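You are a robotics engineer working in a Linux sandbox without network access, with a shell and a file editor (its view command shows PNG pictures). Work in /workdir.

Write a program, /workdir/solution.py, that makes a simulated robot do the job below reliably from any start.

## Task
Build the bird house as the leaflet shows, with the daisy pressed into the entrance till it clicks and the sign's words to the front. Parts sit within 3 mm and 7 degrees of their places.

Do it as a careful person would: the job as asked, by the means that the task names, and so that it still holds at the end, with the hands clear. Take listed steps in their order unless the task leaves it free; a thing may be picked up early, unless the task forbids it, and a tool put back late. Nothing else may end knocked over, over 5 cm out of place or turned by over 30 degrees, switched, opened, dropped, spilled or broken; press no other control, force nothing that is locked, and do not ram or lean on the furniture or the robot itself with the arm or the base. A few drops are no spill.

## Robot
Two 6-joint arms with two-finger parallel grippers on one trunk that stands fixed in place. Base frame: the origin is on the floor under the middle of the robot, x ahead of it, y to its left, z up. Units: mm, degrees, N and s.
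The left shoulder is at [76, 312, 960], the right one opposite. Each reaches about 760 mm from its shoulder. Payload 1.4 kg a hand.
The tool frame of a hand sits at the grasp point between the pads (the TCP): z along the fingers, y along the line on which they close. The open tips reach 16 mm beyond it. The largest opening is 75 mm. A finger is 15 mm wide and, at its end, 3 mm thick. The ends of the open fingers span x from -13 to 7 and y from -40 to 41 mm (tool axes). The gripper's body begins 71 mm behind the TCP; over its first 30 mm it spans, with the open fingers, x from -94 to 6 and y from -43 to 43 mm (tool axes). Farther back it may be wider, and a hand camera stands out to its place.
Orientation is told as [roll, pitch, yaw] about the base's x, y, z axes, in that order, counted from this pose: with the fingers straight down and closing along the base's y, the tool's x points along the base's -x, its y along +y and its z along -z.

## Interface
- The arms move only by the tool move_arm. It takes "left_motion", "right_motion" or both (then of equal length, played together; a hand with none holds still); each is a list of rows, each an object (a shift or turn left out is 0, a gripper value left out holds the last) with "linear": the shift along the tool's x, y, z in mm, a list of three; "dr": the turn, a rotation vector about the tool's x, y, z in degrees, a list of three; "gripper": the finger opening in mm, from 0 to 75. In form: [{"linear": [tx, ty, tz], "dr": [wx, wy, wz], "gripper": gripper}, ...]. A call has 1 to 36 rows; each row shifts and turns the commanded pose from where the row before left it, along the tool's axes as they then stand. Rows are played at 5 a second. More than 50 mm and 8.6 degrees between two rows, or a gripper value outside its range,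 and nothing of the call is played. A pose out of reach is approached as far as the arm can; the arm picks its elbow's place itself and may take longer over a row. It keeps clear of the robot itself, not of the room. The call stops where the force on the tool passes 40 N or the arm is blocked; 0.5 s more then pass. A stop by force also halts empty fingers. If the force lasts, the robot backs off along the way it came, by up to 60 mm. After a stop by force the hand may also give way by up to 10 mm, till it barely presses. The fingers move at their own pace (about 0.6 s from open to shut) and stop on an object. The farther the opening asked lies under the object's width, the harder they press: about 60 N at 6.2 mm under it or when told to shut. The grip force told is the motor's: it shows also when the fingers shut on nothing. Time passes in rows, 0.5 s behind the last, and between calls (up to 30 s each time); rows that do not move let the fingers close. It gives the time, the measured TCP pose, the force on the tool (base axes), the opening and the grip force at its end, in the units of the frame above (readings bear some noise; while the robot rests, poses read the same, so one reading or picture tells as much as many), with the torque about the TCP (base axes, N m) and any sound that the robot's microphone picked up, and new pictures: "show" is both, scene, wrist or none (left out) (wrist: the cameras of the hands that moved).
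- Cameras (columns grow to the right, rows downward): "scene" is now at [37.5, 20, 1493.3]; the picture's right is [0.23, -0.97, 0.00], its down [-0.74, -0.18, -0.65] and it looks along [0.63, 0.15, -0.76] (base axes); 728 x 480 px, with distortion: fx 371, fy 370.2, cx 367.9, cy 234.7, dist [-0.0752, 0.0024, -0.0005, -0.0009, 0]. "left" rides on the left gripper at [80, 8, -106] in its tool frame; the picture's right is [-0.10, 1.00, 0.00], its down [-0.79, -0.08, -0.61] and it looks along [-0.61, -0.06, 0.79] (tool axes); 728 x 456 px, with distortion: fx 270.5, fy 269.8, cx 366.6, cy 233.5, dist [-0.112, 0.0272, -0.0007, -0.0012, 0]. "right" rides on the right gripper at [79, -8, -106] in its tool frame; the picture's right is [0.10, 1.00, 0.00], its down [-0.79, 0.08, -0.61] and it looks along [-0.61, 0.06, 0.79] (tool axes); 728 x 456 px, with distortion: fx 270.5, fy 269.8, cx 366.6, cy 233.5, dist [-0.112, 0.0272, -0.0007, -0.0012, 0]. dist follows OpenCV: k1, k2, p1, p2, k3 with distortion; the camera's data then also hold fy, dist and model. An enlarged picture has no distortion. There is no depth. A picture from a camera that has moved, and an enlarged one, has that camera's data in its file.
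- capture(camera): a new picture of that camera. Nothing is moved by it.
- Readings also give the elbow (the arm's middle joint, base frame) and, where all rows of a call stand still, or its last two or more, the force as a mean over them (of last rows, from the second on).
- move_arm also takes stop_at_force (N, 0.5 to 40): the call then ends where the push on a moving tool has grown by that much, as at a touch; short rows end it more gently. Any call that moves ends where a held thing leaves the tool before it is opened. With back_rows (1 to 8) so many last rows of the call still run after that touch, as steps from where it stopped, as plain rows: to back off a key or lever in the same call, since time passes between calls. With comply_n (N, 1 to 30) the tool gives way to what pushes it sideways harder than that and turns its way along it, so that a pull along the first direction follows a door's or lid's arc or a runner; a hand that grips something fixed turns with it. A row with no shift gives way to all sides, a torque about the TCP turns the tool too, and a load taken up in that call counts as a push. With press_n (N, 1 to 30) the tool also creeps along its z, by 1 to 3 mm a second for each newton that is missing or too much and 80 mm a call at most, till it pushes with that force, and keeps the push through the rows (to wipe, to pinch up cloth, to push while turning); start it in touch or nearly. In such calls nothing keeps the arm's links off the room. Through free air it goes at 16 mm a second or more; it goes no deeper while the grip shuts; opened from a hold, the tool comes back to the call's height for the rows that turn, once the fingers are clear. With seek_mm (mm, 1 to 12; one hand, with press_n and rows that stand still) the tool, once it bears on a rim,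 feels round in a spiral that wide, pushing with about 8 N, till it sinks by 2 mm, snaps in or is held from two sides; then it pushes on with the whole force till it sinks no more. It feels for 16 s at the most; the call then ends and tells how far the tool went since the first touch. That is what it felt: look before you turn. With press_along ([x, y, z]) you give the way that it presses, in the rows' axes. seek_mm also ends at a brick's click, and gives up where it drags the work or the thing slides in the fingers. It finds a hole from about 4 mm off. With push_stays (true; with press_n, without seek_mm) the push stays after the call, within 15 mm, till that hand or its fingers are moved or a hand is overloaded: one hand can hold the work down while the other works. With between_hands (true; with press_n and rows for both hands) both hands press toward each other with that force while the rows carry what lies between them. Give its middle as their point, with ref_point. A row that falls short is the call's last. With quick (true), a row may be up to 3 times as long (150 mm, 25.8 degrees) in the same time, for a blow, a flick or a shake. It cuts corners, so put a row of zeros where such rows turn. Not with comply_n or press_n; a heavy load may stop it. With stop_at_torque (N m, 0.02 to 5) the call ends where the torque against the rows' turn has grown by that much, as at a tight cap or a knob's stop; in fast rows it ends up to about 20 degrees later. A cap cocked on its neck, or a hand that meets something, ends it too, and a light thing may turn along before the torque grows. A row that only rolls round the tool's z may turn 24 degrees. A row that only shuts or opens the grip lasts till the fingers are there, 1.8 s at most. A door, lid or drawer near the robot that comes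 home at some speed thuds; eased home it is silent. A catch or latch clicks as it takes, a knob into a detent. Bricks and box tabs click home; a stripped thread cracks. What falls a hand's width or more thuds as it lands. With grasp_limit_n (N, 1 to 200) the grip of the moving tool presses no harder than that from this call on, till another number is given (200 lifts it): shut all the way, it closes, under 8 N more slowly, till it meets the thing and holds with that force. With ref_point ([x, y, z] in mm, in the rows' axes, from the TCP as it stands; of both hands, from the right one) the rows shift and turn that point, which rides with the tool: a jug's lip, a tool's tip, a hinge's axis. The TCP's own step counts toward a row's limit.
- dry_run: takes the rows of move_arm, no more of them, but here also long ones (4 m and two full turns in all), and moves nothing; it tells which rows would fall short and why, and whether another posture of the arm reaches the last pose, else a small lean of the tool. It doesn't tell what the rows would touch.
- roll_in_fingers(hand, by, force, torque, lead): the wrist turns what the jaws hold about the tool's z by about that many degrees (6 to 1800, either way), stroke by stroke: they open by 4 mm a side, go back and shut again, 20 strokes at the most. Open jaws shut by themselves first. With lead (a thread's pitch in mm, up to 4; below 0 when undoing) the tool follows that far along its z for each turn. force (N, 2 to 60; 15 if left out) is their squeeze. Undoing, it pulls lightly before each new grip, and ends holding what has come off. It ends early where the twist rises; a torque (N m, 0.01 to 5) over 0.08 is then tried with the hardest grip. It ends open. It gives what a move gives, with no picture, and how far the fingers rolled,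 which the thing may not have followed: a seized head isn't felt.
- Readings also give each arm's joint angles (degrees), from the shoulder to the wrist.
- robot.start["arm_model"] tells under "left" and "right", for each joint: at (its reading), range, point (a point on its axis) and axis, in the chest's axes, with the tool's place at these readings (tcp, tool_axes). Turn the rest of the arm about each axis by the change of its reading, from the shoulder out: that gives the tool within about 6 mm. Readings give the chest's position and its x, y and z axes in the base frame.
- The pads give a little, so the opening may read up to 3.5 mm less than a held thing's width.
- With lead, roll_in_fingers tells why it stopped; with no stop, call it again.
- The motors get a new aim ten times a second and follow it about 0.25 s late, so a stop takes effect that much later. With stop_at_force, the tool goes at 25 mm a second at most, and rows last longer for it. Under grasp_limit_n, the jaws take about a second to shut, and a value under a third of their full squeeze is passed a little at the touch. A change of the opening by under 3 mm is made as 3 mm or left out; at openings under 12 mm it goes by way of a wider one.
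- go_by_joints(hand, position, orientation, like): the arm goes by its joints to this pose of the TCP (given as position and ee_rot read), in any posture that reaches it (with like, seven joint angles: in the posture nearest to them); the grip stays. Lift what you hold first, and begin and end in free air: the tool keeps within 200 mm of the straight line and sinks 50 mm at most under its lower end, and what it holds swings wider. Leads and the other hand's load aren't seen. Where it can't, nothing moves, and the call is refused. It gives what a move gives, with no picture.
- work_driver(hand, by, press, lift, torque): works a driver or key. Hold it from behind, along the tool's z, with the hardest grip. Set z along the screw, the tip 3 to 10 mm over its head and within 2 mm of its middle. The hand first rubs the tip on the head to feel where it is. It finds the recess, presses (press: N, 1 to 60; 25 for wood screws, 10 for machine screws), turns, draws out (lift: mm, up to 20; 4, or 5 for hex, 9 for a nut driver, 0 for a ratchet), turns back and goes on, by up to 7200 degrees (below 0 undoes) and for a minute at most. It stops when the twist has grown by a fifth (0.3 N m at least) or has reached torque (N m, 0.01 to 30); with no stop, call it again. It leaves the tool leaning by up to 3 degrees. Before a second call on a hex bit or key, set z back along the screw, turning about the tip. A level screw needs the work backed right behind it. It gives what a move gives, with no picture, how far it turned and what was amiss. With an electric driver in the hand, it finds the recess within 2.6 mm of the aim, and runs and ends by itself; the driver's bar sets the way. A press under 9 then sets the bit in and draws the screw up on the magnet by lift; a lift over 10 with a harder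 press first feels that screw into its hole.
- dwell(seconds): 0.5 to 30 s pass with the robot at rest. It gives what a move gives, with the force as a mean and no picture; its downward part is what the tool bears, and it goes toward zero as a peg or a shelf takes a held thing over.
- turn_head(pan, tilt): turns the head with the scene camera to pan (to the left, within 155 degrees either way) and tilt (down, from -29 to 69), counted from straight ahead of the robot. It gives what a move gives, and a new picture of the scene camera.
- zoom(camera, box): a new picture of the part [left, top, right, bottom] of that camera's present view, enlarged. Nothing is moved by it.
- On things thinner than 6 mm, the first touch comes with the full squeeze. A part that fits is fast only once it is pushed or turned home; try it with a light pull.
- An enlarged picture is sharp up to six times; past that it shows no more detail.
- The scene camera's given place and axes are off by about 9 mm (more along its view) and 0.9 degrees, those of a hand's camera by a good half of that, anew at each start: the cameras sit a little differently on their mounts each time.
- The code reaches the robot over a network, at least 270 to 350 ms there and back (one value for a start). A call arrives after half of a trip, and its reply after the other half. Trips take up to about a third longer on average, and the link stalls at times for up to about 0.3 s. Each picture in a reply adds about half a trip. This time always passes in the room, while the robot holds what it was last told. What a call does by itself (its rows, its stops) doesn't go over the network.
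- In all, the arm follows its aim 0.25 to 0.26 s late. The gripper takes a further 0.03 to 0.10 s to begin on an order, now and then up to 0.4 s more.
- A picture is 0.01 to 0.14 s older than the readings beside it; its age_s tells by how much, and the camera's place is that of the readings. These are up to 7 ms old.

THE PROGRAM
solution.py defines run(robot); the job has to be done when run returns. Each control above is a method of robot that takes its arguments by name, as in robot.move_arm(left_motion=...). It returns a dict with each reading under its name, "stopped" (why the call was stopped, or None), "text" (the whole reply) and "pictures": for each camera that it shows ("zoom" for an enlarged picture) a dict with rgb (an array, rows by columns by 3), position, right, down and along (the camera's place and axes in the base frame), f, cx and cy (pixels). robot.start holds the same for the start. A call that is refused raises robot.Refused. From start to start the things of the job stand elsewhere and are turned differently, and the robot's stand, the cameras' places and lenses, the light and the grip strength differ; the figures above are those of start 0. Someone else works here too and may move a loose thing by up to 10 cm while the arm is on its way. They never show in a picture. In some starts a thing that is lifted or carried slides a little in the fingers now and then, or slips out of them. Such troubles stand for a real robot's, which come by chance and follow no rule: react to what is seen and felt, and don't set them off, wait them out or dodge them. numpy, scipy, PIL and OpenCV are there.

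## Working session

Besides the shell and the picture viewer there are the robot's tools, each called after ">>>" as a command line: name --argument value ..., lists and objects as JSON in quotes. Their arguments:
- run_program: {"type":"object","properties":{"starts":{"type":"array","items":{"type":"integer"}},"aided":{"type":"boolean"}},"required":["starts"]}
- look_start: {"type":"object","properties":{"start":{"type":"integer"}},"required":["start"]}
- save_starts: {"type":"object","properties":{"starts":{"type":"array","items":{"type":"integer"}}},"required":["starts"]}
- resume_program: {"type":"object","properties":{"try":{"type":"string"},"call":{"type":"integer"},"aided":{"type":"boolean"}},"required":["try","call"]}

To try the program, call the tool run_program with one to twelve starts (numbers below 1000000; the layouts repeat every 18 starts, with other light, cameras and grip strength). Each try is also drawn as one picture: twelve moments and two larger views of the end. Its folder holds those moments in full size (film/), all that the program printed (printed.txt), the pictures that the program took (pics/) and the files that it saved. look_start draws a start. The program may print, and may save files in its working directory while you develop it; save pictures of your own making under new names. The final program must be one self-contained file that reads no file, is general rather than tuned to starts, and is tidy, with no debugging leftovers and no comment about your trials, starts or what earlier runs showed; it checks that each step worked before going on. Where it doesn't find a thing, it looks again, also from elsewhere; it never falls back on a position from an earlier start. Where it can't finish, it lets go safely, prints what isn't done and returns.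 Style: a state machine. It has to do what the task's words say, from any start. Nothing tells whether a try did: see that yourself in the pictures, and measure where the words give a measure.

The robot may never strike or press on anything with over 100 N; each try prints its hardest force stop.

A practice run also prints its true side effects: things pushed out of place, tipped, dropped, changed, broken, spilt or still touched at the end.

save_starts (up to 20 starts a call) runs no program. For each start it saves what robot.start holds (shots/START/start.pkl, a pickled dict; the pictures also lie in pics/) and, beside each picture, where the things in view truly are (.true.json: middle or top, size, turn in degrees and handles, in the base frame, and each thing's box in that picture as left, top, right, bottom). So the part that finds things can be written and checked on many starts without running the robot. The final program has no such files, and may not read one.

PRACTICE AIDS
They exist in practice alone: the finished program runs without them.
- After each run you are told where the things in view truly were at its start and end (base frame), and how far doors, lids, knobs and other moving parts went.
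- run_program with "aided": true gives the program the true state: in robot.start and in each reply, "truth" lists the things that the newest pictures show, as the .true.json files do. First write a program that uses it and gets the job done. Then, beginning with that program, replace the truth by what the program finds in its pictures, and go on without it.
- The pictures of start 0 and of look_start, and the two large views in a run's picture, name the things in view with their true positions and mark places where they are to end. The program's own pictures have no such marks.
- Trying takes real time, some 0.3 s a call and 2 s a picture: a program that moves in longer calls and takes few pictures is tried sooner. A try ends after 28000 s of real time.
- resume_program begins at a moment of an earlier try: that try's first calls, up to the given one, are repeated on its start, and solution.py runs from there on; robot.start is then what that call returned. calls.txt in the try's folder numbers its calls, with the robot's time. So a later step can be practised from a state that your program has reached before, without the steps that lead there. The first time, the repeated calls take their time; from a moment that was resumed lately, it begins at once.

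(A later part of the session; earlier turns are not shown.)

```bash
cd /workdir && cat src/g_hand.py
```

```text
# ---------------------------------------------------------------- what a hand can do

# Where the attempts to enter a place aim, in shares of the slack.
ASIDES = np.array([(0, 0)] * 6 + [(0, 1), (0, -1), (1, 0), (-1, 0), (0, 0)] * 3)
# The ways of the aim onto a rim, round on it and into the place.
TOUCHING, SINKING = np.outer((1.5, 0.2, -1.2, -2.6), Z), np.outer((-4, -5.5), Z)
RUBBING = np.array([apply(turn(Z * 45 * k), (r, 0, -2.8)) for k, r in enumerate([*np.linspace(1.5, 3.5, 16), 2, 0])])
LONGEST_LEAD = 108  # of the aim over the hand; with more the arm counts as blocked
# Where a hand takes its bearings from: its swing, tilt and height.
PLATE_LOOKS = [(0, 12, 185), (-35, 8, 160), (35, 18, 150), (0, 35, 170), (-15, 15, 200), (20, 25, 190)]
BOARD_LOOKS = [(-70, 10, 190), (70, 10, 190), (-45, 15, 200), (45, 15, 200)]


class Hand(Arm):
    """An arm at work.

    While it holds a part, hold is that part's pose in the tool's frame. While it works close to things, refuge is a
    pose in free air that it can go straight back to, and idle is the lag that it has when it touches nothing.
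    """

    def __init__(self, link, name, scene):
        super().__init__(link, name)
        self.scene, self.other = scene, None
        self.part = self.hold = self.first_hold = self.taken_by = self.held_gap = self.refuge = None
        self.idle, self.setbacks = np.eye(4), 0
        self.parking = self.chain.solve(tool_pose((195, 525 * self.side, 1020), 55 * self.side, 5))[0]

    @property
    def parked(self):
        return self.forward(self.parking)[0][0]

    def present_grasp(self):
        return Grasp(inv(self.hold), self.taken_by.width)

    def balls(self, opening=None):
        balls = hand_balls(max(self.gap, opening or 0))
        return np.concatenate([balls, placed(self.part.kind.balls, self.hold)[0]]) if self.part else balls

    def room(self, *but):
        other = self.other
        near = norm(other.pose[:3, 3] - other.parked[:3, 3]) > 60
        return Room(self.scene.obstacles(*but), arm_balls(other, other.joints, other.balls())[0] if near else None)

    def way_to(self, *goals, opening=None, margin=14.0):
        """Poses through free air to the first of the goals that the hand can reach; or None."""
        room, balls = self.room(), self.balls(opening)
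        return next(filter(None, (route(self, goal, room, balls, margin) for goal in goals)), None)

    def travel(self, *goals, opening=None):
        poses = self.way_to(*goals, opening=opening) or self.way_to(*goals, opening=opening, margin=7.0)
        if poses is None:
            raise Trouble(f"the {self.name} arm finds no clear way")
        self.fly(*poses, opening=opening)

    def fly(self, *poses, **options):
        self.refuge = None
        done = self.go(*poses, **options)
        if norm(self.lag[:3, 3]) > 7 or norm(rotvec(self.lag)) > 2:
            self.aim = self.read
        self.idle = self.lag
        self.check_grip()
        if not done:
            raise Trouble(f"the {self.name} arm was stopped on its way")

    def park(self):
        if norm(self.pose[:3, 3] - self.parked[:3, 3]) > 40:
            if self.scene.bases:
                self.travel(self.parked)
            else:
                self.fly(self.parked)

    def ease(self):
        """Takes all push off the hand."""
        self.play([between(self.aim, self.read @ self.idle, share) for share in (0.25, 0.5, 0.75, 1)])

    def back_off(self):
        """Gets out into free air, with the part that the hand still holds."""
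        if self.refuge is not None:
            self.ease()
            if not self.part and self.held_gap and self.gap < self.held_gap + 3:
                self.grip(min(75, self.gap + 10))
            self.fly(self.refuge, speed=8, lag=self.idle)
        if self.scene.bases and self.way_to(self.parked, margin=7.0) is None:
            self.fly(*self.forward(self.chain.raised(self.joints, 6, 2)[None])[0], speed=10, stop_at_force=15)

    def view(self, points=None, margin=12):
        """A picture of the hand's camera, placed in the base frame and enlarged to hold the points."""
        pose = self.pose
        view = self.picture(None if points is None else apply(inv(pose), points), margin)
        view.pose = pose @ self.mount
        return view

    def views(self, points):
        """A whole and an enlarged picture; they are taken anew while the arm has not come to rest."""
        for _ in range(4):
            views = [self.view(), self.view(points)]
            if norm(views[0].told - views[1].told) < 0.45:
                break
            self.link.call("dwell", seconds=1)
        return views

    def in_view(self, *but, plate=None):
        """What may hide things from the hand's camera."""
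        held = [(hand.part.kind.shape, hand.pose @ hand.hold) for hand in (self, self.other)
                if hand.part and hand.part not in but]
        return self.cover(self.pose) + self.other.cover(self.other.pose) + held + self.scene.cover(*but, plate=plate)

    def take_bearings(self):
        """Learns the arm's errors from looks at the plate and at the board on its side."""
        good = 0
        for name, looks, enough in (("plate", PLATE_LOOKS, 3), (self.name, BOARD_LOOKS, 5)):
            for look in looks:
                if good < enough:
                    good += self.take_bearing(name, *look, not good)
            if not good:
                raise Trouble(f"the {self.name} hand's camera does not find the plate")

    def take_bearing(self, name, swing, tilt, height, first):
        base = self.scene.bases[name]
        away = base[:3, 3] - self.shoulder
        yaw = np.degrees(np.arctan2(away[1], away[0])) + swing * self.side
        reach = apply(standing(*away, yaw), (-60 - 2 * tilt, 0, 0)) * (1, 1, 0)
        place = self.shoulder * (1, 1, 0) + unit(reach) * min(norm(reach), 420 + 2 * tilt)
        poses = self.way_to(*[tool_pose(place + Z * (PLATE_TOP + height + up), yaw, tilt) for up in (0, 40, -20)],
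                            margin=35 if first else 22)
        if poses is None:
            return False
        self.fly(*poses)
        if first and not self.calibrate():
            return False
        doubt = 1.0 if first else 0.5
        view = self.view(apply(base, BASES[name].points), 45 * doubt)
        seen = locate_widely(view, BASES[name], base, doubt, self.in_view(name))
        if seen.support > 0.6:
            self.learn(base @ inv(seen.pose) @ self.pose, 1 if name == "plate" else 2)
        return seen.support > 0.6

    # ------------------------------------------------------------ seeing things from close by

    def sight_base(self, views, name, pose, cover=()):
        """The pose of a board or the plate, from its own edges or else from what is built on it.

        Gives the supposed pose if next to nothing of it is in view, and None if the views tell against it.
        """
        def fit(shape, *own):
            hiding = [*cover, *self.in_view(*own, plate=pose if name == "plate" else None)]
            near = better(*[locate(views, shape, pose, spread, search, hiding) for search in (short, span)], 0.03)
            if near.support > 0.65 or near.shown < 12:
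                return near
            guesses = [shift(-2 * Z) @ pose, shift(2 * Z) @ pose, locate_widely(views[0], shape, pose, 0.7, hiding)[0]]
            return better(near, locate(views, shape, guesses, spread, span, hiding), 0.06)

        spread = (5, 5, 3, 0.7, 0.7, 2)
        short, span = across(views[0], pose, 3, 0.5, 1, 0.5), across(views[0], pose, 12, 1, 4, 1)
        seen = fit(BASES[name], name)
        built = [part for part in self.scene.standing() if part.step is not None]
        if name == "plate" and built and (seen.support < 0.7 or seen.shown < 25):
            house = fit(self.scene.house(), *built)
            seen = house if house.shown > 12 and (house.support > 0.5 or seen.shown < 12) else seen
        return pose if seen.shown < 12 else seen.pose if seen.support > 0.5 else None

    def take_note(self, name, base):
        """Learns from a base that has been sighted about where it is known to be. Gives its pose thereafter."""
        known, before = self.scene.bases[name], self.pose
        miss = np.abs(offset(known, base)) / ((10, 10, 10, 3, 3, 3) if name == "plate" else (30, 30, 15, 3, 3, 3))
        if base is not known and miss.max() < 1:
            self.learn(known @ inv(base) @ before, 1.5 if name == "plate" else 3)
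            base = self.pose @ inv(before) @ base
        return base

    def find(self, part, pose):
        """The pose of a standing or lying part, or None; what it rests on or beside helps to tell its height."""
        shape, scene = part.kind.shape, self.scene
        name = scene.nearest_base(apply(pose, shape.middle))
        base = self.sight_base([self.view()], name, scene.bases[name])
        anchored = base is not None and base is not scene.bases[name]
        if anchored:
            base = self.take_note(name, base)
            pose = base @ inv(scene.bases[name]) @ pose
        view = self.view(apply(pose, shape.points), 30)
        cover = self.in_view(part, plate=base if name == "plate" else None)
        seen = better(*[locate([view], shape, pose, (reach / 3, reach / 3, 1.2 if anchored else 3, 1, 1, 3),
                               across(view, pose, reach, 0.7, 6, 2), cover)
                        for reach in ((2, 12) if anchored else (10, 20))])
        if seen.support < 0.65:
            guesses = [shift(0, 0, side * (BOARD_TOP - TABLE_TOP)) @ pose for side in (-1, 1)]
            seen = better(seen, locate([view], shape, guesses, (4, 4, 3, 2, 2, 3), across(view, pose, 16, 0.7, 6, 2),
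                                       cover))
        return seen.pose if seen.support > SURE else None

    def sight_held(self, views):
        """Finds where the part sits in the fingers: near where it was taken, unless it has clearly slid down."""
        kind, hand, cover = self.part.kind, self.pose, self.in_view(self.part)
        before, lean, depth = self.first_hold, 4 if kind.rolls else 0.8, 0.7 if self.taken_by.width < 8 else 2.5
        sight = apply(before, kind.mouth).mean(0) - self.mount[:3, 3]
        axes = hand @ turn(Y * np.degrees(np.arctan2(sight[0], sight[2])))
        seen = better(*[locate(order, kind.shape, hand @ before, (1 + reach / 3, 0.7, depth, lean, lean, lean),
                               ((reach, 0.3), (1, 0.25), None, None, None, None), cover, axes)
                        for order, reach in ((views, 1.5), (views[::-1], 6))], 0.04)
        if seen.support < 0.75:
            down = -unit(hand[2, :3] * (1, 0, 1))
            guesses = [hand @ shift(0, 0, 8) @ turn(Y * tilt) @ shift(down * slide - 8 * Z) @ before @ turn(Z * roll)
                       for slide in range(0, 36, 7) for tilt in (-24, -12, 0, 12, 24)
                       for roll in ((-16, -8, 0, 8, 16) if kind is A_DAISY else (0,))]
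            slid = locate(views, kind.shape, guesses, (4, 0.7, 2 * depth, lean, 4, lean),
                          ((5, 0.5), None, None, None, (6, 1.5), None), cover, axes)
            if better(seen, slid) is slid and slid.support * slid.shown > seen.support * seen.shown:
                seen, self.first_hold = slid, inv(hand) @ slid.pose
        if seen.support < SURE:
            raise Trouble(f"the {kind.name} is not to be seen in the fingers")
        self.hold = inv(hand) @ seen.pose
        change = offset(inv(before), inv(self.first_hold))
        if norm(change[:3]) > 7 or norm(change[3:]) > (18 if kind.rolls else 7):
            raise Trouble(f"the {kind.name} has slid in the fingers")

    def sight_place(self, plan, base):
        """Looks at the held part and at its place. Gives the base's pose and the part's goal, as seen from here."""
        kind, scene, place = self.part.kind, self.scene, plan.goal
        mouths = np.r_[apply(self.pose @ self.hold, kind.mouth),
                       apply(base @ place.slot @ shift(0, 0, place.sink), kind.mouth)]
        views = self.views((mouths[:, None] + 22 * np.r_[np.eye(3), -np.eye(3)]).reshape(-1, 3))
        self.sight_held(views)
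        base = self.sight_base(views, place.base, base)
        if base is None:
            raise Trouble("the plate or board is not where it was")
        strays = []
        for guide in map(scene.built, place.guides):
            pose = base @ guide.seat
            seen = locate(views, guide.kind.shape, pose, guide.kind.wobble, None, self.in_view(guide, plate=base), pose)
            if seen.support > 0.5:
                guide.seat = inv(base) @ seen.pose
            slot = STEPS[guide.step].slot
            strays.append(nearest_twin(guide.kind, guide.seat, slot) @ inv(slot))
        goal = place.slot
        if len(strays) == 1:
            goal = strays[0] @ goal
        elif strays:
            ends = apply(goal @ shift(0, 0, place.sink), kind.mouth)
            a, b = (apply(stray, end) for stray, end in zip(strays, ends))
            swing = np.degrees(np.cross(unit(ends[1] - ends[0]), unit(b - a))[2])
            goal = shift((a + b) / 2 - ends.mean(0)) @ about(ends.mean(0), turn(Z * swing)) @ goal
        return base, nearest_twin(kind, base @ goal, plan.place.part)

    def sight_seat(self, part, plan):
        """Looks how a part that has been let go sits. Gives its pose on its base; or None."""
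        place, kind = plan.goal, part.kind
        known = self.scene.bases[place.base]
        views = self.views(apply(plan.place.part, kind.shape.points))
        base = self.sight_base(views, place.base, known, [(kind.shape, plan.place.part)])
        base = known if base is None else base
        pose = base @ inv(known) @ plan.place.part
        seen = locate(views, kind.shape, pose, np.array(kind.wobble) * 2,
                      ((2, 0.5), (2, 0.5), (12, 1), None, None, (9, 3) if kind.rolls else None),
                      self.in_view(part, plate=base if place.base == "plate" else None), pose)
        return inv(base) @ seen.pose if seen.support > SURE else None

    def step_back(self):
        """Moves to where the hand's camera has another view of what is before it."""
        self.travel(*[shift(back) @ self.pose for back in backs(self.pose, 35)[::-1]])

    def look_around(self):
        """Looks for the missing parts from above."""
        for reach, heading in ((300, 0), (420, -30), (460, -55), (440, 0)):
            heading *= self.side
            place = apply(standing(*self.shoulder[:2], 0, heading), (reach, 0, 1030))
            if self.scene.missing() and (poses := self.way_to(tool_pose(place, heading, 15))):
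                self.fly(*poses)
                chart = Chart(self.view())
                for part in self.scene.missing():
                    self.scene.hunt(part, chart, None, lambda shape, pose, _: self.view(apply(pose, shape.points), 30))

    # ------------------------------------------------------------ taking and letting go

    def grasp(self, part, grasp, way):
        """Shuts the fingers on a part."""
        self.travel(shift(way.back) @ way.part @ grasp.hand, opening=opening_for(grasp, PICK_PLAY))
        pose = self.find(part, way.part)
        if pose is None:
            self.step_back()
            pose = self.find(part, way.part)
            if pose is None:
                if part.step is None:
                    part.lose(part.pose)
                raise Trouble(f"the {part.kind.name} is not where it was")
            self.travel(shift(way.back) @ pose @ grasp.hand)
        hand = pose @ grasp.hand
        self.refuge = shift(way.back) @ hand
        self.go(*[shift(way.back * share) @ hand for share in (0.8, 0.55)], speed=12)
        tight = self.gap < grasp.width + 9
        if tight:
            self.settle(shift(way.back * 0.55) @ hand, 0.8)
        self.go(shift(way.back * 0.3) @ hand, hand, speed=8, lag=between(np.eye(4), self.lag, 1.0 if tight else 0.7))
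        if self.settle(hand) > 4 and not grasp.low:
            raise Trouble(f"the fingers are stopped short of the {part.kind.name}")
        self.idle = self.lag
        if grasp.low:
            self.go(shift(0, 0, -4) @ hand, speed=3, lag=self.idle)
        self.grip(0)
        self.hold = self.first_hold = nudge(offset(self.pose, hand) * (1, 0, 1, 0, 1, 0)) @ inv(grasp.hand)
        self.taken_by, self.held_gap, self.setbacks = grasp, self.gap, 0
        if abs(self.gap - grasp.width + 1.6) > 3.2 or self.gap < 1.5:
            raise Trouble(f"the fingers missed the {part.kind.name}")

    def take(self, part, plan):
        self.grasp(part, plan.grasp, plan.pick)
        self.part, part.held, hand = part, True, self.pose
        self.fly(shift(part.out / 2) @ hand, shift(part.out) @ hand, speed=9, lag=self.lag)

    def check_grip(self):
        if self.part and self.gap < max(1.0, self.held_gap - 8):
            part, self.part = self.part, None
            part.lose(self.pose)
            raise Trouble(f"the {part.kind.name} has slipped from the fingers")

    def put_down(self):
        """Lowers the held part onto the nearest bare piece of board or table and lets it go there."""
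        kind, hand, room = self.part.kind, self.pose, self.room()
        lowest = apply(hand @ self.hold, kind.solid.points)[:, 2].min()
        spots = sorted(grid((300, 30), (300, 30), None), key=norm)
        goals = [shift(spot + Z * (self.scene.ground(hand[:3, 3] + spot) + 9 - lowest)) @ hand for spot in spots]
        self.travel(*itertools.compress(goals, room.gap(placed(self.balls(75), goals)) > 8))
        self.go(shift(0, 0, -12) @ self.pose, speed=5, lag=self.idle)
        self.let_go(self.present_grasp(), Way(0, self.pose @ self.hold, Z * 60))

    def let_go(self, grasp, way, play=PLACE_PLAY):
        """Opens the fingers and draws them away from the part, as far as the arm reaches."""
        self.grip(opening_for(grasp, play))
        if self.part:
            self.part.lose(way.part)
            self.part = None
        poses = [shift(way.back * share) @ self.pose for share in (0.3, 0.6, 1)]
        self.fly(*poses[:1 + (self.solve(poses[1:])[1] > 0).sum()], speed=10, lag=self.idle)

    def set_right(self, part, grasp, way, motion):
        """Moves a part that is built in by a little."""
        self.grasp(part, grasp, way)
        goal = shift(Z) @ motion @ self.pose
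        self.go(goal, speed=3, lag=self.idle)
        self.settle(goal, 0.6)
        self.idle = self.lag
        self.let_go(grasp, way)
        part.seat = inv(self.scene.bases["plate"]) @ motion @ self.scene.pose_of(part)

    # ------------------------------------------------------------ putting parts in

    def carry(self, plan):
        """Brings the held part before its place. Gives the base's pose as the hand's camera shows it."""
        place, out = plan.goal, plan.goal.out
        rim = apply(plan.place.part @ shift(0, 0, place.sink - 12), self.part.kind.mouth)
        stands = [shift(out + unit(out) * more) @ plan.place.part @ inv(self.hold) for more in (27, 12, 0)]
        easy = itertools.compress(stands[:2], self.solve(stands[:2])[1] > 7)
        self.travel(*[stand for stand in easy if self.sees(stand, rim).any()], stands[2])
        base = self.take_note(place.base, self.sight_place(plan, self.scene.bases[place.base])[0])
        self.refuge = self.pose
        return base

    def height(self, goal):
        """How far the held part is from its goal, along the way in."""
        return (inv(goal) @ self.pose @ self.hold)[2, 3]

    def lead(self, goal, shifts):
        """Takes the aim, row by row, to where the held part is so shifted from a goal. Gives its height then."""
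        self.play([read @ self.idle for read in self.reads_for([goal @ shift(s) @ inv(self.hold) for s in shifts])])
        self.check_grip()
        return self.height(goal)

    def hover(self, goal, height):
        """Brings the held part to a height over its goal, always from above, so that the arm lags alike.

        Tells whether it hangs free there.
        """
        now, hand = self.height(goal), self.pose
        rise = [shift(goal[:3, 2] * (height + 12 - now)) @ hand] if now < height + 8 else []
        self.go(*rise, goal @ shift(0, 0, height + 10) @ inv(self.hold), speed=9, lag=self.idle)
        now = self.lead(goal, np.outer(np.add(height, (6, 3, 1, 0)), Z))
        self.refuge = shift(goal[:3, 2] * 18) @ self.pose
        if now > height + 1.8 and self.lead(goal, np.outer(np.add(height, (-1.7, -3.4)), Z)) > now - 1.0:
            return False
        self.idle = self.lag
        return True

    def felt(self, goal, sink, touches):
        """Moves a goal to the height at which the held part has touched its rim.

        It moves by turns along the way in and along the line of sight, about which a picture tells least.
        """
        if not touches:
            return goal
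        heights = sorted((inv(goal) @ touch @ self.hold)[2, 3] for touch in touches[-3:])
        excess = heights[len(heights) // 2] - sink
        way = axis = goal[:3, 2]
        if len(touches) % 2 == 0 and abs(excess) < 4.5:
            sight = unit(apply(self.pose @ self.hold, self.part.kind.mouth).mean(0) - (self.pose @ self.mount)[:3, 3])
            way = axis + 20 * (sight @ axis) * sight
        return shift(way * excess / (way @ axis)) @ goal

    def enter(self, plan, base):
        """Tries till the held part has entered its place. Gives its goal."""
        kind, sink, touches = self.part.kind, plan.goal.sink, []
        seen = nearest_twin(kind, base @ plan.goal.slot, plan.place.part)
        for attempt, aside in enumerate(ASIDES):
            if not self.hover(self.felt(seen, sink, touches), sink + (10 if attempt == 0 else 3.5)):
                touches.append(self.pose)
                continue
            base, seen = self.sight_place(plan, base)
            goal = self.felt(seen, sink, touches)
            miss = np.abs(apply(inv(goal) @ self.pose @ self.hold, kind.mouth) - kind.mouth)[:, :2]
            if (miss > kind.slack + 1.3).any() or not 0.5 < self.height(goal) - sink < 7:
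                continue
            aim = goal @ shift(*aside * kind.slack, sink)
            if self.lead(aim, TOUCHING) < -0.6 and self.lead(aim, SINKING) < -3.1:
                return goal
            touches.append(self.pose)
            entered = min(-3.1, self.height(aim) - 1.5)
            if kind not in PANELS and self.lead(aim, np.r_[RUBBING, SINKING]) < entered:
                return goal
        raise Trouble(f"the {kind.name} does not go in")

    def push_home(self, goal, sink):
        """Lowers a part that has entered its place, presses it down if it needs that and takes the push off it."""
        kind, short = self.part.kind, self.present_grasp().shortfall(sink)
        goal, axis, entered, force = goal @ shift(0, 0, short), goal[:3, 2], self.pose, 0
        start = self.height(goal)
        while force <= kind.push and (height := self.height(goal)) > (1.5 if short > 3 else -8):
            stride = np.clip(height + (short <= 3), 3, 6 if height > start - 4 else 12)
            self.go(*[shift(axis * (height - start - stride * share)) @ entered for share in (0.5, 1)], speed=6,
                    lag=self.idle @ self.strain(-axis * force))
            self.check_grip()
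            if height - self.height(goal) < min(stride / 2, 2):
                if self.height(goal) < 5 and force >= kind.push - 4:
                    break
                force += 4
        height = self.height(goal)
        self.go(shift(axis * 2) @ self.pose, speed=6, lag=self.idle)
        if not -7 < height < 0.45 * sink:
            raise Trouble(f"the {kind.name} sticks on its way in")
        if kind in CROWN:
            self.settle(shift(axis * (height - start + 1)) @ entered)
            self.idle = self.lag

    def press_home(self, goal):
        """Presses the held part till it clicks, while the other hand holds the work down and against the push."""
        axis, helper = goal[:3, 2], self.other
        home, rest = self.reads_for([goal @ shift(0, 0, 1) @ inv(self.hold)])[0] @ self.idle, helper.aim

        def press(force, weight=14):
            lead = helper.strain(axis * 0.7 * force - Z * weight)
            aims = {self: home @ self.strain(-axis * force),
                    helper: between(rest, rest @ lead, min(1, LONGEST_LEAD / norm(lead[:3, 3])))}
            before = {hand: hand.read for hand in aims}
            reply = self.link.call("move_arm", **{
                f"{hand.name}_motion": hand.motion([between(hand.aim, aim, k / 4) for k in (1, 2, 3, 4, 4, 4)])
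                for hand, aim in aims.items()})
            for hand in aims:
                hand.aim = (before if reply["stopped"] else aims)[hand]
            return reply

        clicked = False
        for force in range(0, 37, 3):
            reply = press(force)
            clicked = re.search(r"heard:.*(snap|click)", reply["text"])
            if clicked or reply["stopped"] or self.height(goal) < -12:
                break
        for share in (0.7, 0.35, 0):
            if not reply["stopped"]:
                reply = press(force * share, 14 if share else 8)
        helper.ease()
        if not clicked:
            raise Trouble(f"the {self.part.kind.name} does not click")

    def lay_down(self, plan, base):
        """Lowers the held part onto a flat top."""
        for height in (12, -1.5):
            goal = nearest_twin(self.part.kind, base @ plan.goal.slot, plan.place.part)
            self.go(shift(0, 0, height) @ goal @ inv(self.hold), speed=6, lag=self.idle)
            if height > 0:
                self.idle = self.lag
                base, _ = self.sight_place(plan, base)
        self.ease()

    # ------------------------------------------------------------ moving the plate

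    def stroke(self, handle, path):
        """How the hand gets the plate farthest along a path by a built-in part: cost, grasp, way and plate poses."""
        scene, plate = self.scene, path[0]
        usable, best = usable_grasps(self, handle.kind)[:8], None
        fixed = self.room("plate", *[part for part in scene.parts if part.step is not None])
        for twin in handle.kind.twins:
            found = ways(self, handle.kind, usable, scene.pose_of(handle), Z * 5, self.room(handle), PICK_PLAY, [twin])
            for grasp, way in found.items():
                hands = np.array(path) @ inv(plate) @ way.part @ grasp.hand
                joints, slack = self.solve(np.r_[hands, shift(backs(hands[0])[1]) @ hands])
                fine = (slack > 7) & (fixed.gap(arm_balls(self, joints, hand_balls(40))) > 8)
                length = np.argmin(np.r_[fine.reshape(2, -1).all(0), False])
                cost = grasp.cost + way.cost - length
                if length > 1 and (best is None or cost < best[0]):
                    best = cost, grasp, way, path[:length]
        return best

    def shove(self, handle, grasp, way, path):
        """Takes the plate along a path by a built-in part."""
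        self.grasp(handle, grasp, way)
        grip, self.refuge = inv(path[0]) @ self.pose, None
        self.go(*[shift(0, 0, -2) @ plate @ grip for plate in path[1:]], speed=10, lag=self.idle, stop_at_force=20)
        for last in (False, False, False, True):
            guess = self.pose @ inv(grip)
            view = self.view()
            seen = locate([view], PLATE, guess, (6, 6, 2, 1, 1, 6), across(view, guess, 14, 1, 14, 1.5),
                          self.in_view("plate", plate=guess))
            if seen.support < SURE:
                self.ease()
                break
            plate = self.scene.bases["plate"] = standing(*seen.pose[:2, 3], PLATE_TOP, yaw_of(seen.pose))
            further = path[-1] @ inv(plate) @ self.pose
            there = (np.abs(offset(plate, path[-1])) < (4, 4, 9, 9, 9, 2.5)).all()
            if last or there or self.solve([further])[1][0] < 2:
                upright = seen.pose @ inv(path[0]) @ way.part @ grasp.hand
                self.go(upright, speed=6, lag=self.idle)
                self.settle(upright, 1.5)
                self.idle = self.lag
                break
            self.go(further, speed=6, lag=self.lag)
        self.let_go(grasp, way._replace(back=backs(self.pose)[1]))
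```

```bash
cd /workdir && cat src/f_scene.py
```

```text
# ---------------------------------------------------------------- what stands where

MAP_STEP, MAP_LEVEL = 3.0, 753.0
MAP_CORNER = np.array([130.0, -720.0])
MAP = np.stack(np.meshgrid(np.arange(MAP_CORNER[0], 860, MAP_STEP), np.arange(MAP_CORNER[1], 720, MAP_STEP),
                           [MAP_LEVEL]), -1)[:, :, 0]
BASES = {"plate": PLATE, **BOARDS}
SURE = 0.47  # the share of its edges that has to show for a thing to count as seen
TOLERANCE = 2.7


def nearest_twin(kind, pose, wanted):
    return min((pose @ twin for twin in kind.twins), key=lambda twin: norm(rotvec(inv(twin) @ wanted)))


def seated(kind, slot, seat):
    """Whether a part is in its slot. What sways is set right afterwards, so it may be farther off."""
    middle = shift(kind.shape.middle)
    miss = offset(nearest_twin(kind, slot, seat) @ middle, seat @ middle)
    return norm(miss[:3] / ((4.5, 12, 4) if kind in CROWN else TOLERANCE)) < 1 and norm(miss[3:]) < 6.3


class Chart:
    """A view laid flat on the table, in which things are looked for by their colour and size."""

    def __init__(self, view):
        self.eye = view.pose[:3, 3]
        points = apply(inv(view.pose), MAP)
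        pixels = view.pixels(points)
        self.shown = view.inside(pixels) & (points[..., 2] > 0.5 * norm(points))
        self.tones = np.log(view.sample(view.soft(0.8), pixels)) @ TONES
        tones = self.tones[self.shown]
        self.table = np.median(tones[tones[:, 0] >= np.median(tones[:, 0])], 0)

    def likeness(self, colour):
        away = norm(self.tones[..., 1:] - self.table[1:] - colour) / (0.04 + 0.4 * norm(colour))
        return np.float32(np.exp(-away ** 2) * self.shown)

    def changes(self, other):
        return np.float32(np.clip(norm(cv2.GaussianBlur(self.tones - other.tones, (0, 0), 0.8)) / 0.05 - 1, 0, 1))

    def outlines(self, shape, pose):
        """The chart's polygons that a shape covers."""
        found = []
        for solid in shape.solids:
            rays = apply(pose, solid.edges()[:, 0]) - self.eye
            flat = self.eye[:2] + rays[:, :2] * ((MAP_LEVEL - self.eye[2]) / np.minimum(rays[:, 2:], -20))
            found.append(cv2.convexHull(np.float32((flat - MAP_CORNER) / MAP_STEP))[:, 0])
        return found

    def mask(self, things, size=MAP.shape[:2], corner=0):
        mask = np.zeros(size, np.float32)
        for shape, pose in things:
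            for outline in self.outlines(shape, pose):
                cv2.fillConvexPoly(mask, np.int32((outline - corner) * 16), 1.0, shift=4)
        return mask

    def likely(self, likeness, shape, poses, places=4):
        """Shifts each pose to where its shape covers most of the likeness. Gives the best ones, place by place."""
        found = []
        for pose in poses:
            points = np.concatenate(self.outlines(shape, pose))
            corner = np.floor(points.min(0)) - 5
            stamp = self.mask([(shape, pose)], np.int32(points.max(0) - corner + 6)[::-1], corner)
            rim = cv2.dilate(stamp, np.ones((7, 7))) - stamp
            scores = cv2.filter2D(likeness, -1, stamp / stamp.sum() - 0.7 * rim / rim.sum(), anchor=(0, 0),
                                  borderType=cv2.BORDER_CONSTANT)
            scale = MAP_STEP * (self.eye[2] - apply(pose, shape.middle)[2]) / (self.eye[2] - MAP_LEVEL)
            for _ in range(places):
                _, score, _, cell = cv2.minMaxLoc(scores)
                cv2.circle(scores, cell, 15, -1.0, -1)
                found.append((score, shift(*(cell - corner) * scale, 0) @ pose))
        groups = []
        for score, pose in sorted(found, key=lambda pair: -pair[0]):
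            near = [g for g in groups if norm(apply(g[0], shape.middle) - apply(pose, shape.middle)) < 40]
            if near:
                near[0].append(pose)
            elif score > 0.08 and len(groups) < places:
                groups.append([pose])
        return groups


class Part:
    """A part of the kit. Once built in, it has a step of the leaflet and a seat on the plate.

    A loose one has a pose, if that is known, and the shift out that frees it; last is where it was last seen.
    """

    def __init__(self, kind):
        self.kind, self.pose, self.step, self.seat = kind, None, None, None
        self.out, self.held, self.last = Z * RISE, False, None

    def lose(self, last):
        self.pose, self.step, self.out, self.held, self.last = None, None, Z * RISE, False, last


class Place:
    """Where a part can be put: a slot on a base, with the step of the leaflet that this does, if any."""

    def __init__(self, scene, base, slot, sink, step=None, guides=(), cost=0.0):
        self.base, self.slot, self.sink, self.step, self.guides, self.cost = base, slot, sink, step, guides, cost
        self.pose = scene.bases[base] @ slot
        self.out = self.pose[:3, 2] * (sink + HOVER) if sink else Z * RISE


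class Scene:
    """The plate, the boards and the parts, as the head's camera shows them."""

    def __init__(self, link):
        self.link, self.bases, self.parts = link, {}, [Part(step.kind) for step in STEPS]
        self.mounting, self.pans, self.view, self.chart = np.eye(4), [0, 18, -18], None, None
        self.origin = np.zeros(3)  # where the robot stands, in the frame of the head's camera

    @property
    def middle(self):
        return (self.bases["left"][:3, 3] + self.bases["right"][:3, 3]) / 2

    @property
    def scenery(self):
        return SCENERY, shift(*self.middle[:2], 0)

    @property
    def stand(self):
        return STAND, shift(self.origin)

    def built(self, step):
        return next((part for part in self.parts if part.step == step), None)

    def pose_of(self, part, plate=None):
        return part.pose if part.step is None else (self.bases["plate"] if plate is None else plate) @ part.seat

    def standing(self, *but):
        return [part for part in self.parts if part not in but and not part.held and self.pose_of(part) is not None]

    def cover(self, *but, plate=None):
        """What may hide things from a camera."""
        return ([(part.kind.shape, self.pose_of(part, plate)) for part in self.standing(*but)]
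                + [(BASES[name], plate if name == "plate" and plate is not None else pose)
                   for name, pose in self.bases.items() if name not in but])

    def obstacles(self, *but):
        return ([TABLE, self.stand, self.scenery]
                + [(BASES[name], pose) for name, pose in self.bases.items() if name not in but]
                + [(part.kind.solid, self.pose_of(part)) for part in self.standing(*but)])

    def house(self, *but):
        """The built-in parts as one shape on the plate."""
        return Shape([solid.moved(part.seat) for part in self.standing(*but) if part.step is not None
                      for solid in part.kind.shape.solids])

    def nearest_base(self, point):
        return min(self.bases, key=lambda name: BASES[name].distance(self.bases[name], [point])[0])

    def ground(self, point):
        """The height of the plate, board or table under a point."""
        return max([TABLE_TOP] + [pose[2, 3] for name, pose in self.bases.items()
                                  if BASES[name].solids[0].holds(apply(inv(pose), [point])[:, :2])[0]])

    def grounded(self, kind, pose, eye):
        """The pose, shifted along the line of sight till the part rests on what is under it."""
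        points = apply(pose, kind.shape.points)
        lowest = points[:, 2].min()
        foot = points[points[:, 2] < lowest + 1].mean(0)
        return shift((eye - foot) * (self.ground(foot) - lowest) / (eye - foot)[2]) @ pose

    def close_view(self, shape, pose, margin=10):
        view = self.link.enlarge("scene", self.view, apply(inv(self.view.pose) @ pose, shape.points), margin)
        view.pose = self.view.pose
        return view

    def survey(self):
        """Brings all places up to date; the arms have to be out of the way."""
        first, before = not self.bases, self.chart
        self.view = View(self.link.call("turn_head", pan=self.pans[0], tilt=52)["pictures"]["scene"])
        self.view.pose = self.view.pose @ self.mounting
        if first:
            self.gauge()
        self.find_bases(Chart(self.view), 6.0 if first else 0.3)
        if first:
            self.level()
        self.chart = Chart(self.view)
        changes = None if before is None else self.chart.changes(before)
        for part in self.standing():
            if part.step is None and changes is not None:
                mask = self.chart.mask([(part.kind.solid, part.pose)])
                if (changes * mask).sum() > 0.1 * mask.sum():
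                    self.confirm(part)
        self.find_in_holders()
        for part in self.missing():
            self.find_in_slot(part) or self.hunt(part, self.chart, changes, self.close_view)
        self.inspect(changes)

    def missing(self):
        return [part for part in self.parts if self.pose_of(part) is None and not part.held]

    def inspect(self, changes):
        """Makes sure that the built-in parts are in their seats; one that shows elsewhere is loose again."""
        built = [part for part in self.standing() if part.step is not None and part.kind is not A_DAISY]
        view = built and self.close_view(self.house(), self.bases["plate"], 12)
        for part in built:
            pose, step, seen = self.pose_of(part), part.step, self.measure(part, view)
            if seen.support < 0.4 and seen.shown > 20:
                part.lose(pose)
                if not (self.find_in_slot(part) or self.hunt(part, self.chart, changes, self.close_view)):
                    part.step = step

    def measure(self, part, view):
        """Sights a built-in part. If it has swayed or leans, that is its seat from now on."""
        kind, pose, cover = part.kind, self.pose_of(part), self.cover(part)
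        slot = nearest_twin(kind, self.slot(part.step).pose, pose)
        seen = other = locate([view], kind.shape, pose, np.array(kind.wobble) * 2, None, cover, pose)
        if kind in CROWN:
            other = locate([view], kind.shape, slot, (4, 4, 0.3, 1, 1.5, 3), ((6, 0.5), (12, 0.5), *[None] * 4),
                           cover, slot)
        elif kind is A_POST and seen.support < 0.8 and seen.shown > 20:
            other = locate([view], kind.shape, slot, (1, 1, 1, 4, 4, 4), (None, None, None, (6, 0.5), (6, 0.5), None),
                           cover, slot)
        if other.support > max(0.55, seen.support + (-0.1 if kind in CROWN else 0.12)):
            part.seat = inv(self.bases["plate"]) @ other.pose
            return other
        return seen

    def askew(self, strictness):
        """The built-in parts that have to be set right, each with the motion that does it."""
        plate, found = self.bases.get("plate"), []
        crown = [part for part in self.standing() if part.step is not None and part.kind in CROWN]
        sways = [STEPS[part.step].slot[:2, 3] - part.seat[:2, 3] for part in crown]
        if self.built(ROOF_STEP) and norm(sways).max() > strictness:
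            found.append((self.built(ROOF_STEP), plate @ shift(*np.mean(sways, 0), 0) @ inv(plate)))
        for post in filter(None, map(self.built, range(len(POST_HOLES)))):
            slot = nearest_twin(A_POST, STEPS[post.step].slot, post.seat)
            if not seated(A_POST, slot, post.seat):
                found.append((post, plate @ slot @ inv(plate @ post.seat)))
        return found

    def find_bases(self, chart, height_spread):
        spread, bases = (8, 8, height_spread, height_spread / 6, height_spread / 6, 5), dict(self.bases)
        for name, shape in BASES.items():
            cover = [(part.kind.shape, self.pose_of(part)) for part in self.standing()] + [self.stand]
            for guesses in self.base_guesses(chart, name, bases):
                view = self.close_view(shape, guesses[0], 20) if name == "plate" else self.view
                best = locate([view], shape, guesses, spread, across(view, guesses, 12, 1.5, 6, 1.5), cover)
                if best.support < 0.7:
                    beside = [shift(11 * way) @ best.pose for way in (X, -X, Y, -Y)]
                    best = better(best, locate([view], shape, beside, spread, across(view, beside, 6, 1.5, 3, 1.5),
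                                               cover), 0.03)
                if best.support > SURE:
                    bases[name] = standing(*best.pose[:2, 3], guesses[0][2, 3], yaw_of(best.pose))
                    break
            else:
                self.pans.append(self.pans.pop(0))
                raise Trouble(f"the {name if name == 'plate' else name + ' board'} is not to be seen")
        self.bases = bases

    @staticmethod
    def base_guesses(chart, name, bases):
        if name in bases:
            yield [bases[name]]
        if name == "plate":
            poses = [standing(450, 0, PLATE_TOP, yaw) for yaw in range(0, 180, 6)]
            for group in chart.likely(chart.likeness(LAWN), PLATE, poses, 2):
                yield [group[0], group[0] @ turn(Z * 180)]
        else:
            side = 1 if name == "left" else -1
            likeness = chart.likeness(BROWN) * np.float32(side * (MAP[..., 1] - bases["plate"][1, 3]) > 0)
            poses = [standing(450, 300 * side, BOARD_TOP, yaw) for yaw in range(-120, -59, 3)]
            for group in chart.likely(likeness, BOARD, poses, 2):
                yield group[:1]

    def remount(self, motion):
        """Takes in that the camera is so far from where it is told to be."""
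        pose = motion @ self.view.pose
        self.mounting, self.view.pose = self.mounting @ inv(self.view.pose) @ pose, pose

    def gauge(self):
        """Corrects the camera's height by the size at which it shows the plate."""
        for poses in self.base_guesses(Chart(self.view), "plate", {}):
            view, sight = self.close_view(PLATE, poses[0], 20), (self.view.pose - poses[0])[:3, 3]
            guesses = [shift(sight * share) @ pose for pose in poses for share in np.linspace(-0.06, 0.06, 7)]
            seen = locate([view], PLATE, guesses, (8, 8, 8, 1.3, 1.3, 5), across(view, poses, 12, 1.5, 6, 1.5),
                          [self.stand])
            if seen.support > SURE:
                self.remount(shift(0, 0, PLATE_TOP - seen.pose[2, 3]))
                return

    def level(self):
        """Corrects the camera's height and lean, so that the plate and the boards lie on the table."""
        names = list(self.bases)
        views = [self.close_view(BASES[name], self.bases[name]) for name in names]

        def tilted(v):
            return about(self.middle, nudge(np.r_[0, 0, v[:3], 0]))

        def moved(v, k):
            return self.bases[names[k]] @ standing(v[3 + 3 * k], v[4 + 3 * k], 0, v[5 + 3 * k])

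        items = [(view, BASES[name], lambda v, k=k: tilted(v) @ moved(v, k), [self.stand])
                 for k, name in enumerate(names) for view in (self.view, views[k])]
        fit = Fit(items[::2], [10, 1, 1] + [10, 10, 2] * 3).refine((10, 7, 5, 3))
        fit.items = Fit(items, fit.spread).items
        fit.refine((5, 3, 2, 2))
        self.remount(inv(tilted(fit.value)))
        self.bases = {name: moved(fit.value, k) for k, name in enumerate(names)}

    def sight(self, part, view, guesses, lean=0.5, doubt=1.0):
        return locate([view], part.kind.shape, guesses, (5 * doubt, 5 * doubt, lean + 0.5, lean, lean, 8),
                      across(view, guesses, 7 * doubt, 1, 9, 3), self.cover(part))

    def confirm(self, part):
        seen = self.sight(part, self.close_view(part.kind.shape, part.pose), part.pose)
        if seen.support > SURE:
            part.pose = seen.pose
        else:
            part.lose(part.pose)

    def home(self):
        """Where the plate is best built on: between the boards, facing the robot, within easy reach of both arms."""
        x, y = np.clip(self.origin[:2] + (430, 30), self.middle[:2] - (85, 28), self.middle[:2] + (85, 28))
        return standing(x, y, PLATE_TOP, -90)

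    def astray(self):
        """How far the plate is from home, in multiples of what does not matter."""
        return np.abs(offset(self.home(), self.bases["plate"]) / (12, 12, 9, 9, 9, 6)).max()

    def way_home(self):
        """The plate's poses on its way home; it makes wide turns midway between the boards."""
        plate, home, (x, y, _) = self.bases["plate"], self.home(), self.middle
        swing, path = wrap(yaw_of(home) - yaw_of(plate)), [plate]

        def slide(place):
            way = (place - path[-1][:3, 3]) * (1, 1, 0)
            path.extend([shift(way * share) @ path[-1] for share in np.linspace(0, 1, 1 + round(norm(way) / 12))[1:]])

        if abs(swing) > 30:
            slide(np.array([np.clip(home[0, 3], x - 50, x + 40), y, 0]))
        path += [path[-1] @ turn(Z * swing * share) for share in np.linspace(0, 1, 1 + round(abs(swing) / 5))[1:]]
        slide(home[:3, 3])
        return path

    def open_steps(self):
        return [step for step in range(len(STEPS)) if self.built(step) is None]

    def slot(self, step):
        kind, slot, guides = STEPS[step]
        return Place(self, "plate", slot, kind.sink, step, guides)

    def holders(self, kind, *but):
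        """The places in those of a kind's holders that hold no part."""
        places = [Place(self, side, shift(place), size[2] if kind.sink > 50 else kind.sink)
                  for side in BOARDS for other, place, size in HOLDERS[side] if other is kind]
        return [place for place in places if self.vacant(place, *but)]

    def vacant(self, place, *but):
        return all(norm((place.pose - self.pose_of(part))[:3, 3]) > 10 for part in self.standing(*but))

    def sockets(self, part, goal):
        """Where a part can be stood up on its way to its goal: holders, and the open slots of its kind."""
        kind = part.kind
        slots = [self.slot(step) for step in self.open_steps() if STEPS[step].kind is kind]
        slots = [slot for slot in slots if kind is A_BIRD or not slot.guides and slot.step != goal.step]
        return [Place(self, place.base, place.slot @ turn(Z * yaw), place.sink, None, place.guides, 2)
                for place in self.holders(kind, part) + slots if self.vacant(place, part)
                for yaw in range(0, 360 // len(kind.twins), 45 if kind is A_BIRD else 180)]

    def busy_spots(self):
        """Where the next step needs room: at its slot, and where the parts for it are or were last seen."""
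        step = self.open_steps()[0]
        poses = [part.last if part.pose is None else part.pose for part in self.parts
                 if part.kind is STEPS[step].kind and part.step is None]
        return np.array([pose[:3, 3] for pose in [self.slot(step).pose, *poses] if pose is not None])

    def rests(self, part):
        """Where a part can be laid down: near the plate if it is needed next, and else out of the way."""
        kind, places = part.kind, []
        needed = kind is STEPS[self.open_steps()[0]].kind
        spots, liking = (self.bases["plate"][None, :3, 3], -0.03) if needed else (self.busy_spots(), 0.3)
        for name, rest, yaw in itertools.product(BASES if needed else BOARDS, kind.rests, range(0, 360, 45)):
            if kind in (A_POST, A_BIRD) and rest[2, 2] > 0.9:
                continue
            base, (top, *holders) = self.bases[name], BASES[name].solids
            room = Room(self.obstacles(part, name) + [(holder, base) for holder in map(hull, holders)])
            slots = np.array([standing(x, y, 0, yaw) @ rest for x, y in grid((110, 27.5), (110, 27.5))])
            inside = (np.abs(placed(kind.balls, slots)[..., :2]) < top.outline.max(0) - 5).all((1, 2))
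            outlines = placed(kind.balls, base @ slots) * (1, 1, 0, 0)
            low, high = (room.gap(outlines + (0, 0, base[2, 3] + z, radius)) for z, radius in ((10, 0), (70, 20)))
            away = norm((base @ slots)[:, None, :2, 3] - spots[:, :2]).min(1)
            merit = np.where(inside & (low > 8), low + high / 2 + liking * away, -np.inf)
            if np.isfinite(merit.max()):
                places.append(Place(self, name, slots[merit.argmax()], 0, cost=4 if needed else 12 - merit.max() / 12))
        return places

    def find_in_holders(self):
        guessed = []
        for part in self.missing():
            for place in self.holders(part.kind)[:1]:
                part.pose = place.pose
                guessed.append(part)
        for part in guessed:
            guesses = [part.pose @ turn(Z * yaw) for yaw in ((0, 90, 180, 270) if part.kind is A_BIRD else (0,))]
            best = self.sight(part, self.close_view(part.kind.shape, part.pose), guesses)
            part.pose = best.pose if best.support > SURE else None

    def find_in_slot(self, part):
        """Looks for a part in the open slot at which it was last seen. Tells whether it is there, seated or not."""
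        kind = part.kind
        for place in map(self.slot, self.open_steps() if part.last is not None else ()):
            if STEPS[place.step].kind is kind and norm((place.pose - part.last)[:3, 3]) < 25:
                guesses = [place.pose @ nudge((0, 0, height, x, y, 0)) for height in {0, min(kind.sink, 11), kind.sink}
                           for x, y in grid((12, 12), (12, 12))]
                view = self.close_view(kind.shape, place.pose, 14)
                seen = locate([view], kind.shape, place.pose, np.array(kind.wobble) * 2, None, self.cover(part))
                if seen.support < 0.6:
                    seen = self.sight(part, view, guesses, 6)
                if seen.support > SURE:
                    self.settle(part, place, inv(self.bases["plate"]) @ seen.pose)
                    return True
        return False

    def settle(self, part, place, seat):
        """Notes where a part stands on a base. It is built in if it sits right, but the daisy only by its click."""
        part.pose, part.out = self.bases[place.base] @ seat, place.out
        if place.step is not None and part.kind is not A_DAISY and seated(part.kind, place.slot, seat):
            part.step, part.seat = place.step, seat

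    def hunt(self, part, chart, changes, close_view):
        """Looks for a part everywhere, in all the ways in which it can lie. Tells whether it is found."""
        kind = part.kind
        side = "left" if any(holder[0] is kind for holder in HOLDERS["left"]) else "right"
        near = self.bases[side][:2, 3] if part.last is None else part.last[:2, 3]
        poses = [standing(*near, MAP_LEVEL, yaw) @ rest for rest in kind.rests
                 for yaw in range(0, 360 // len(kind.twins) if abs(rest[2, 2]) > 0.9 else 360, 15)]
        free = 1 - chart.mask([(p.kind.solid, self.pose_of(p)) for p in self.standing()] + [self.scenery])
        free *= np.abs(MAP[..., 1] - self.middle[1]) < 580
        likeness, best = chart.likeness(kind.colour) * free, Sighting(None, SURE, 0)
        enough = 0.55 if part.last is None else 0.8
        for likeness in ([] if changes is None else [(likeness + 0.3 * free) * changes]) + [likeness]:
            for group in chart.likely(likeness, kind.patch, poses):
                if best.support < enough:
                    guesses = [self.grounded(kind, pose, chart.eye) for pose in group[:48]]
                    view = close_view(kind.shape, guesses[0], 14)
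                    best = better(best, self.sight_loose(part, view, guesses, enough), 0)
        part.pose = best.pose
        return best.pose is not None

    def sight_loose(self, part, view, guesses, enough):
        """Fits a part that rests flat or, if that does not fit well enough, propped up on something."""
        kind, eye = part.kind, view.pose[:3, 3]
        flat = self.grounded(kind, self.sight(part, view, guesses, 0.3).pose, eye)
        seen = better(self.sight(part, view, flat, 0.3), self.sight(part, view, guesses, 4))
        if 0.25 < seen.support < enough:
            seen = better(seen, self.sight(part, view, guesses, 2, 2.5))
            for pose, yaw in ((flat, 0), (seen.pose, 0), (seen.pose, 180)):
                leans = [about(apply(pose, kind.patch.middle), turn(lean) @ turn(Z * yaw)) @ pose
                         for lean in grid((20, 10), (20, 10), None)]
                guesses = [self.grounded(kind, lean, eye) for lean in leans]
                seen = better(seen, self.sight(part, view, guesses, 4, 1.8), 0.03)
        return seen
```

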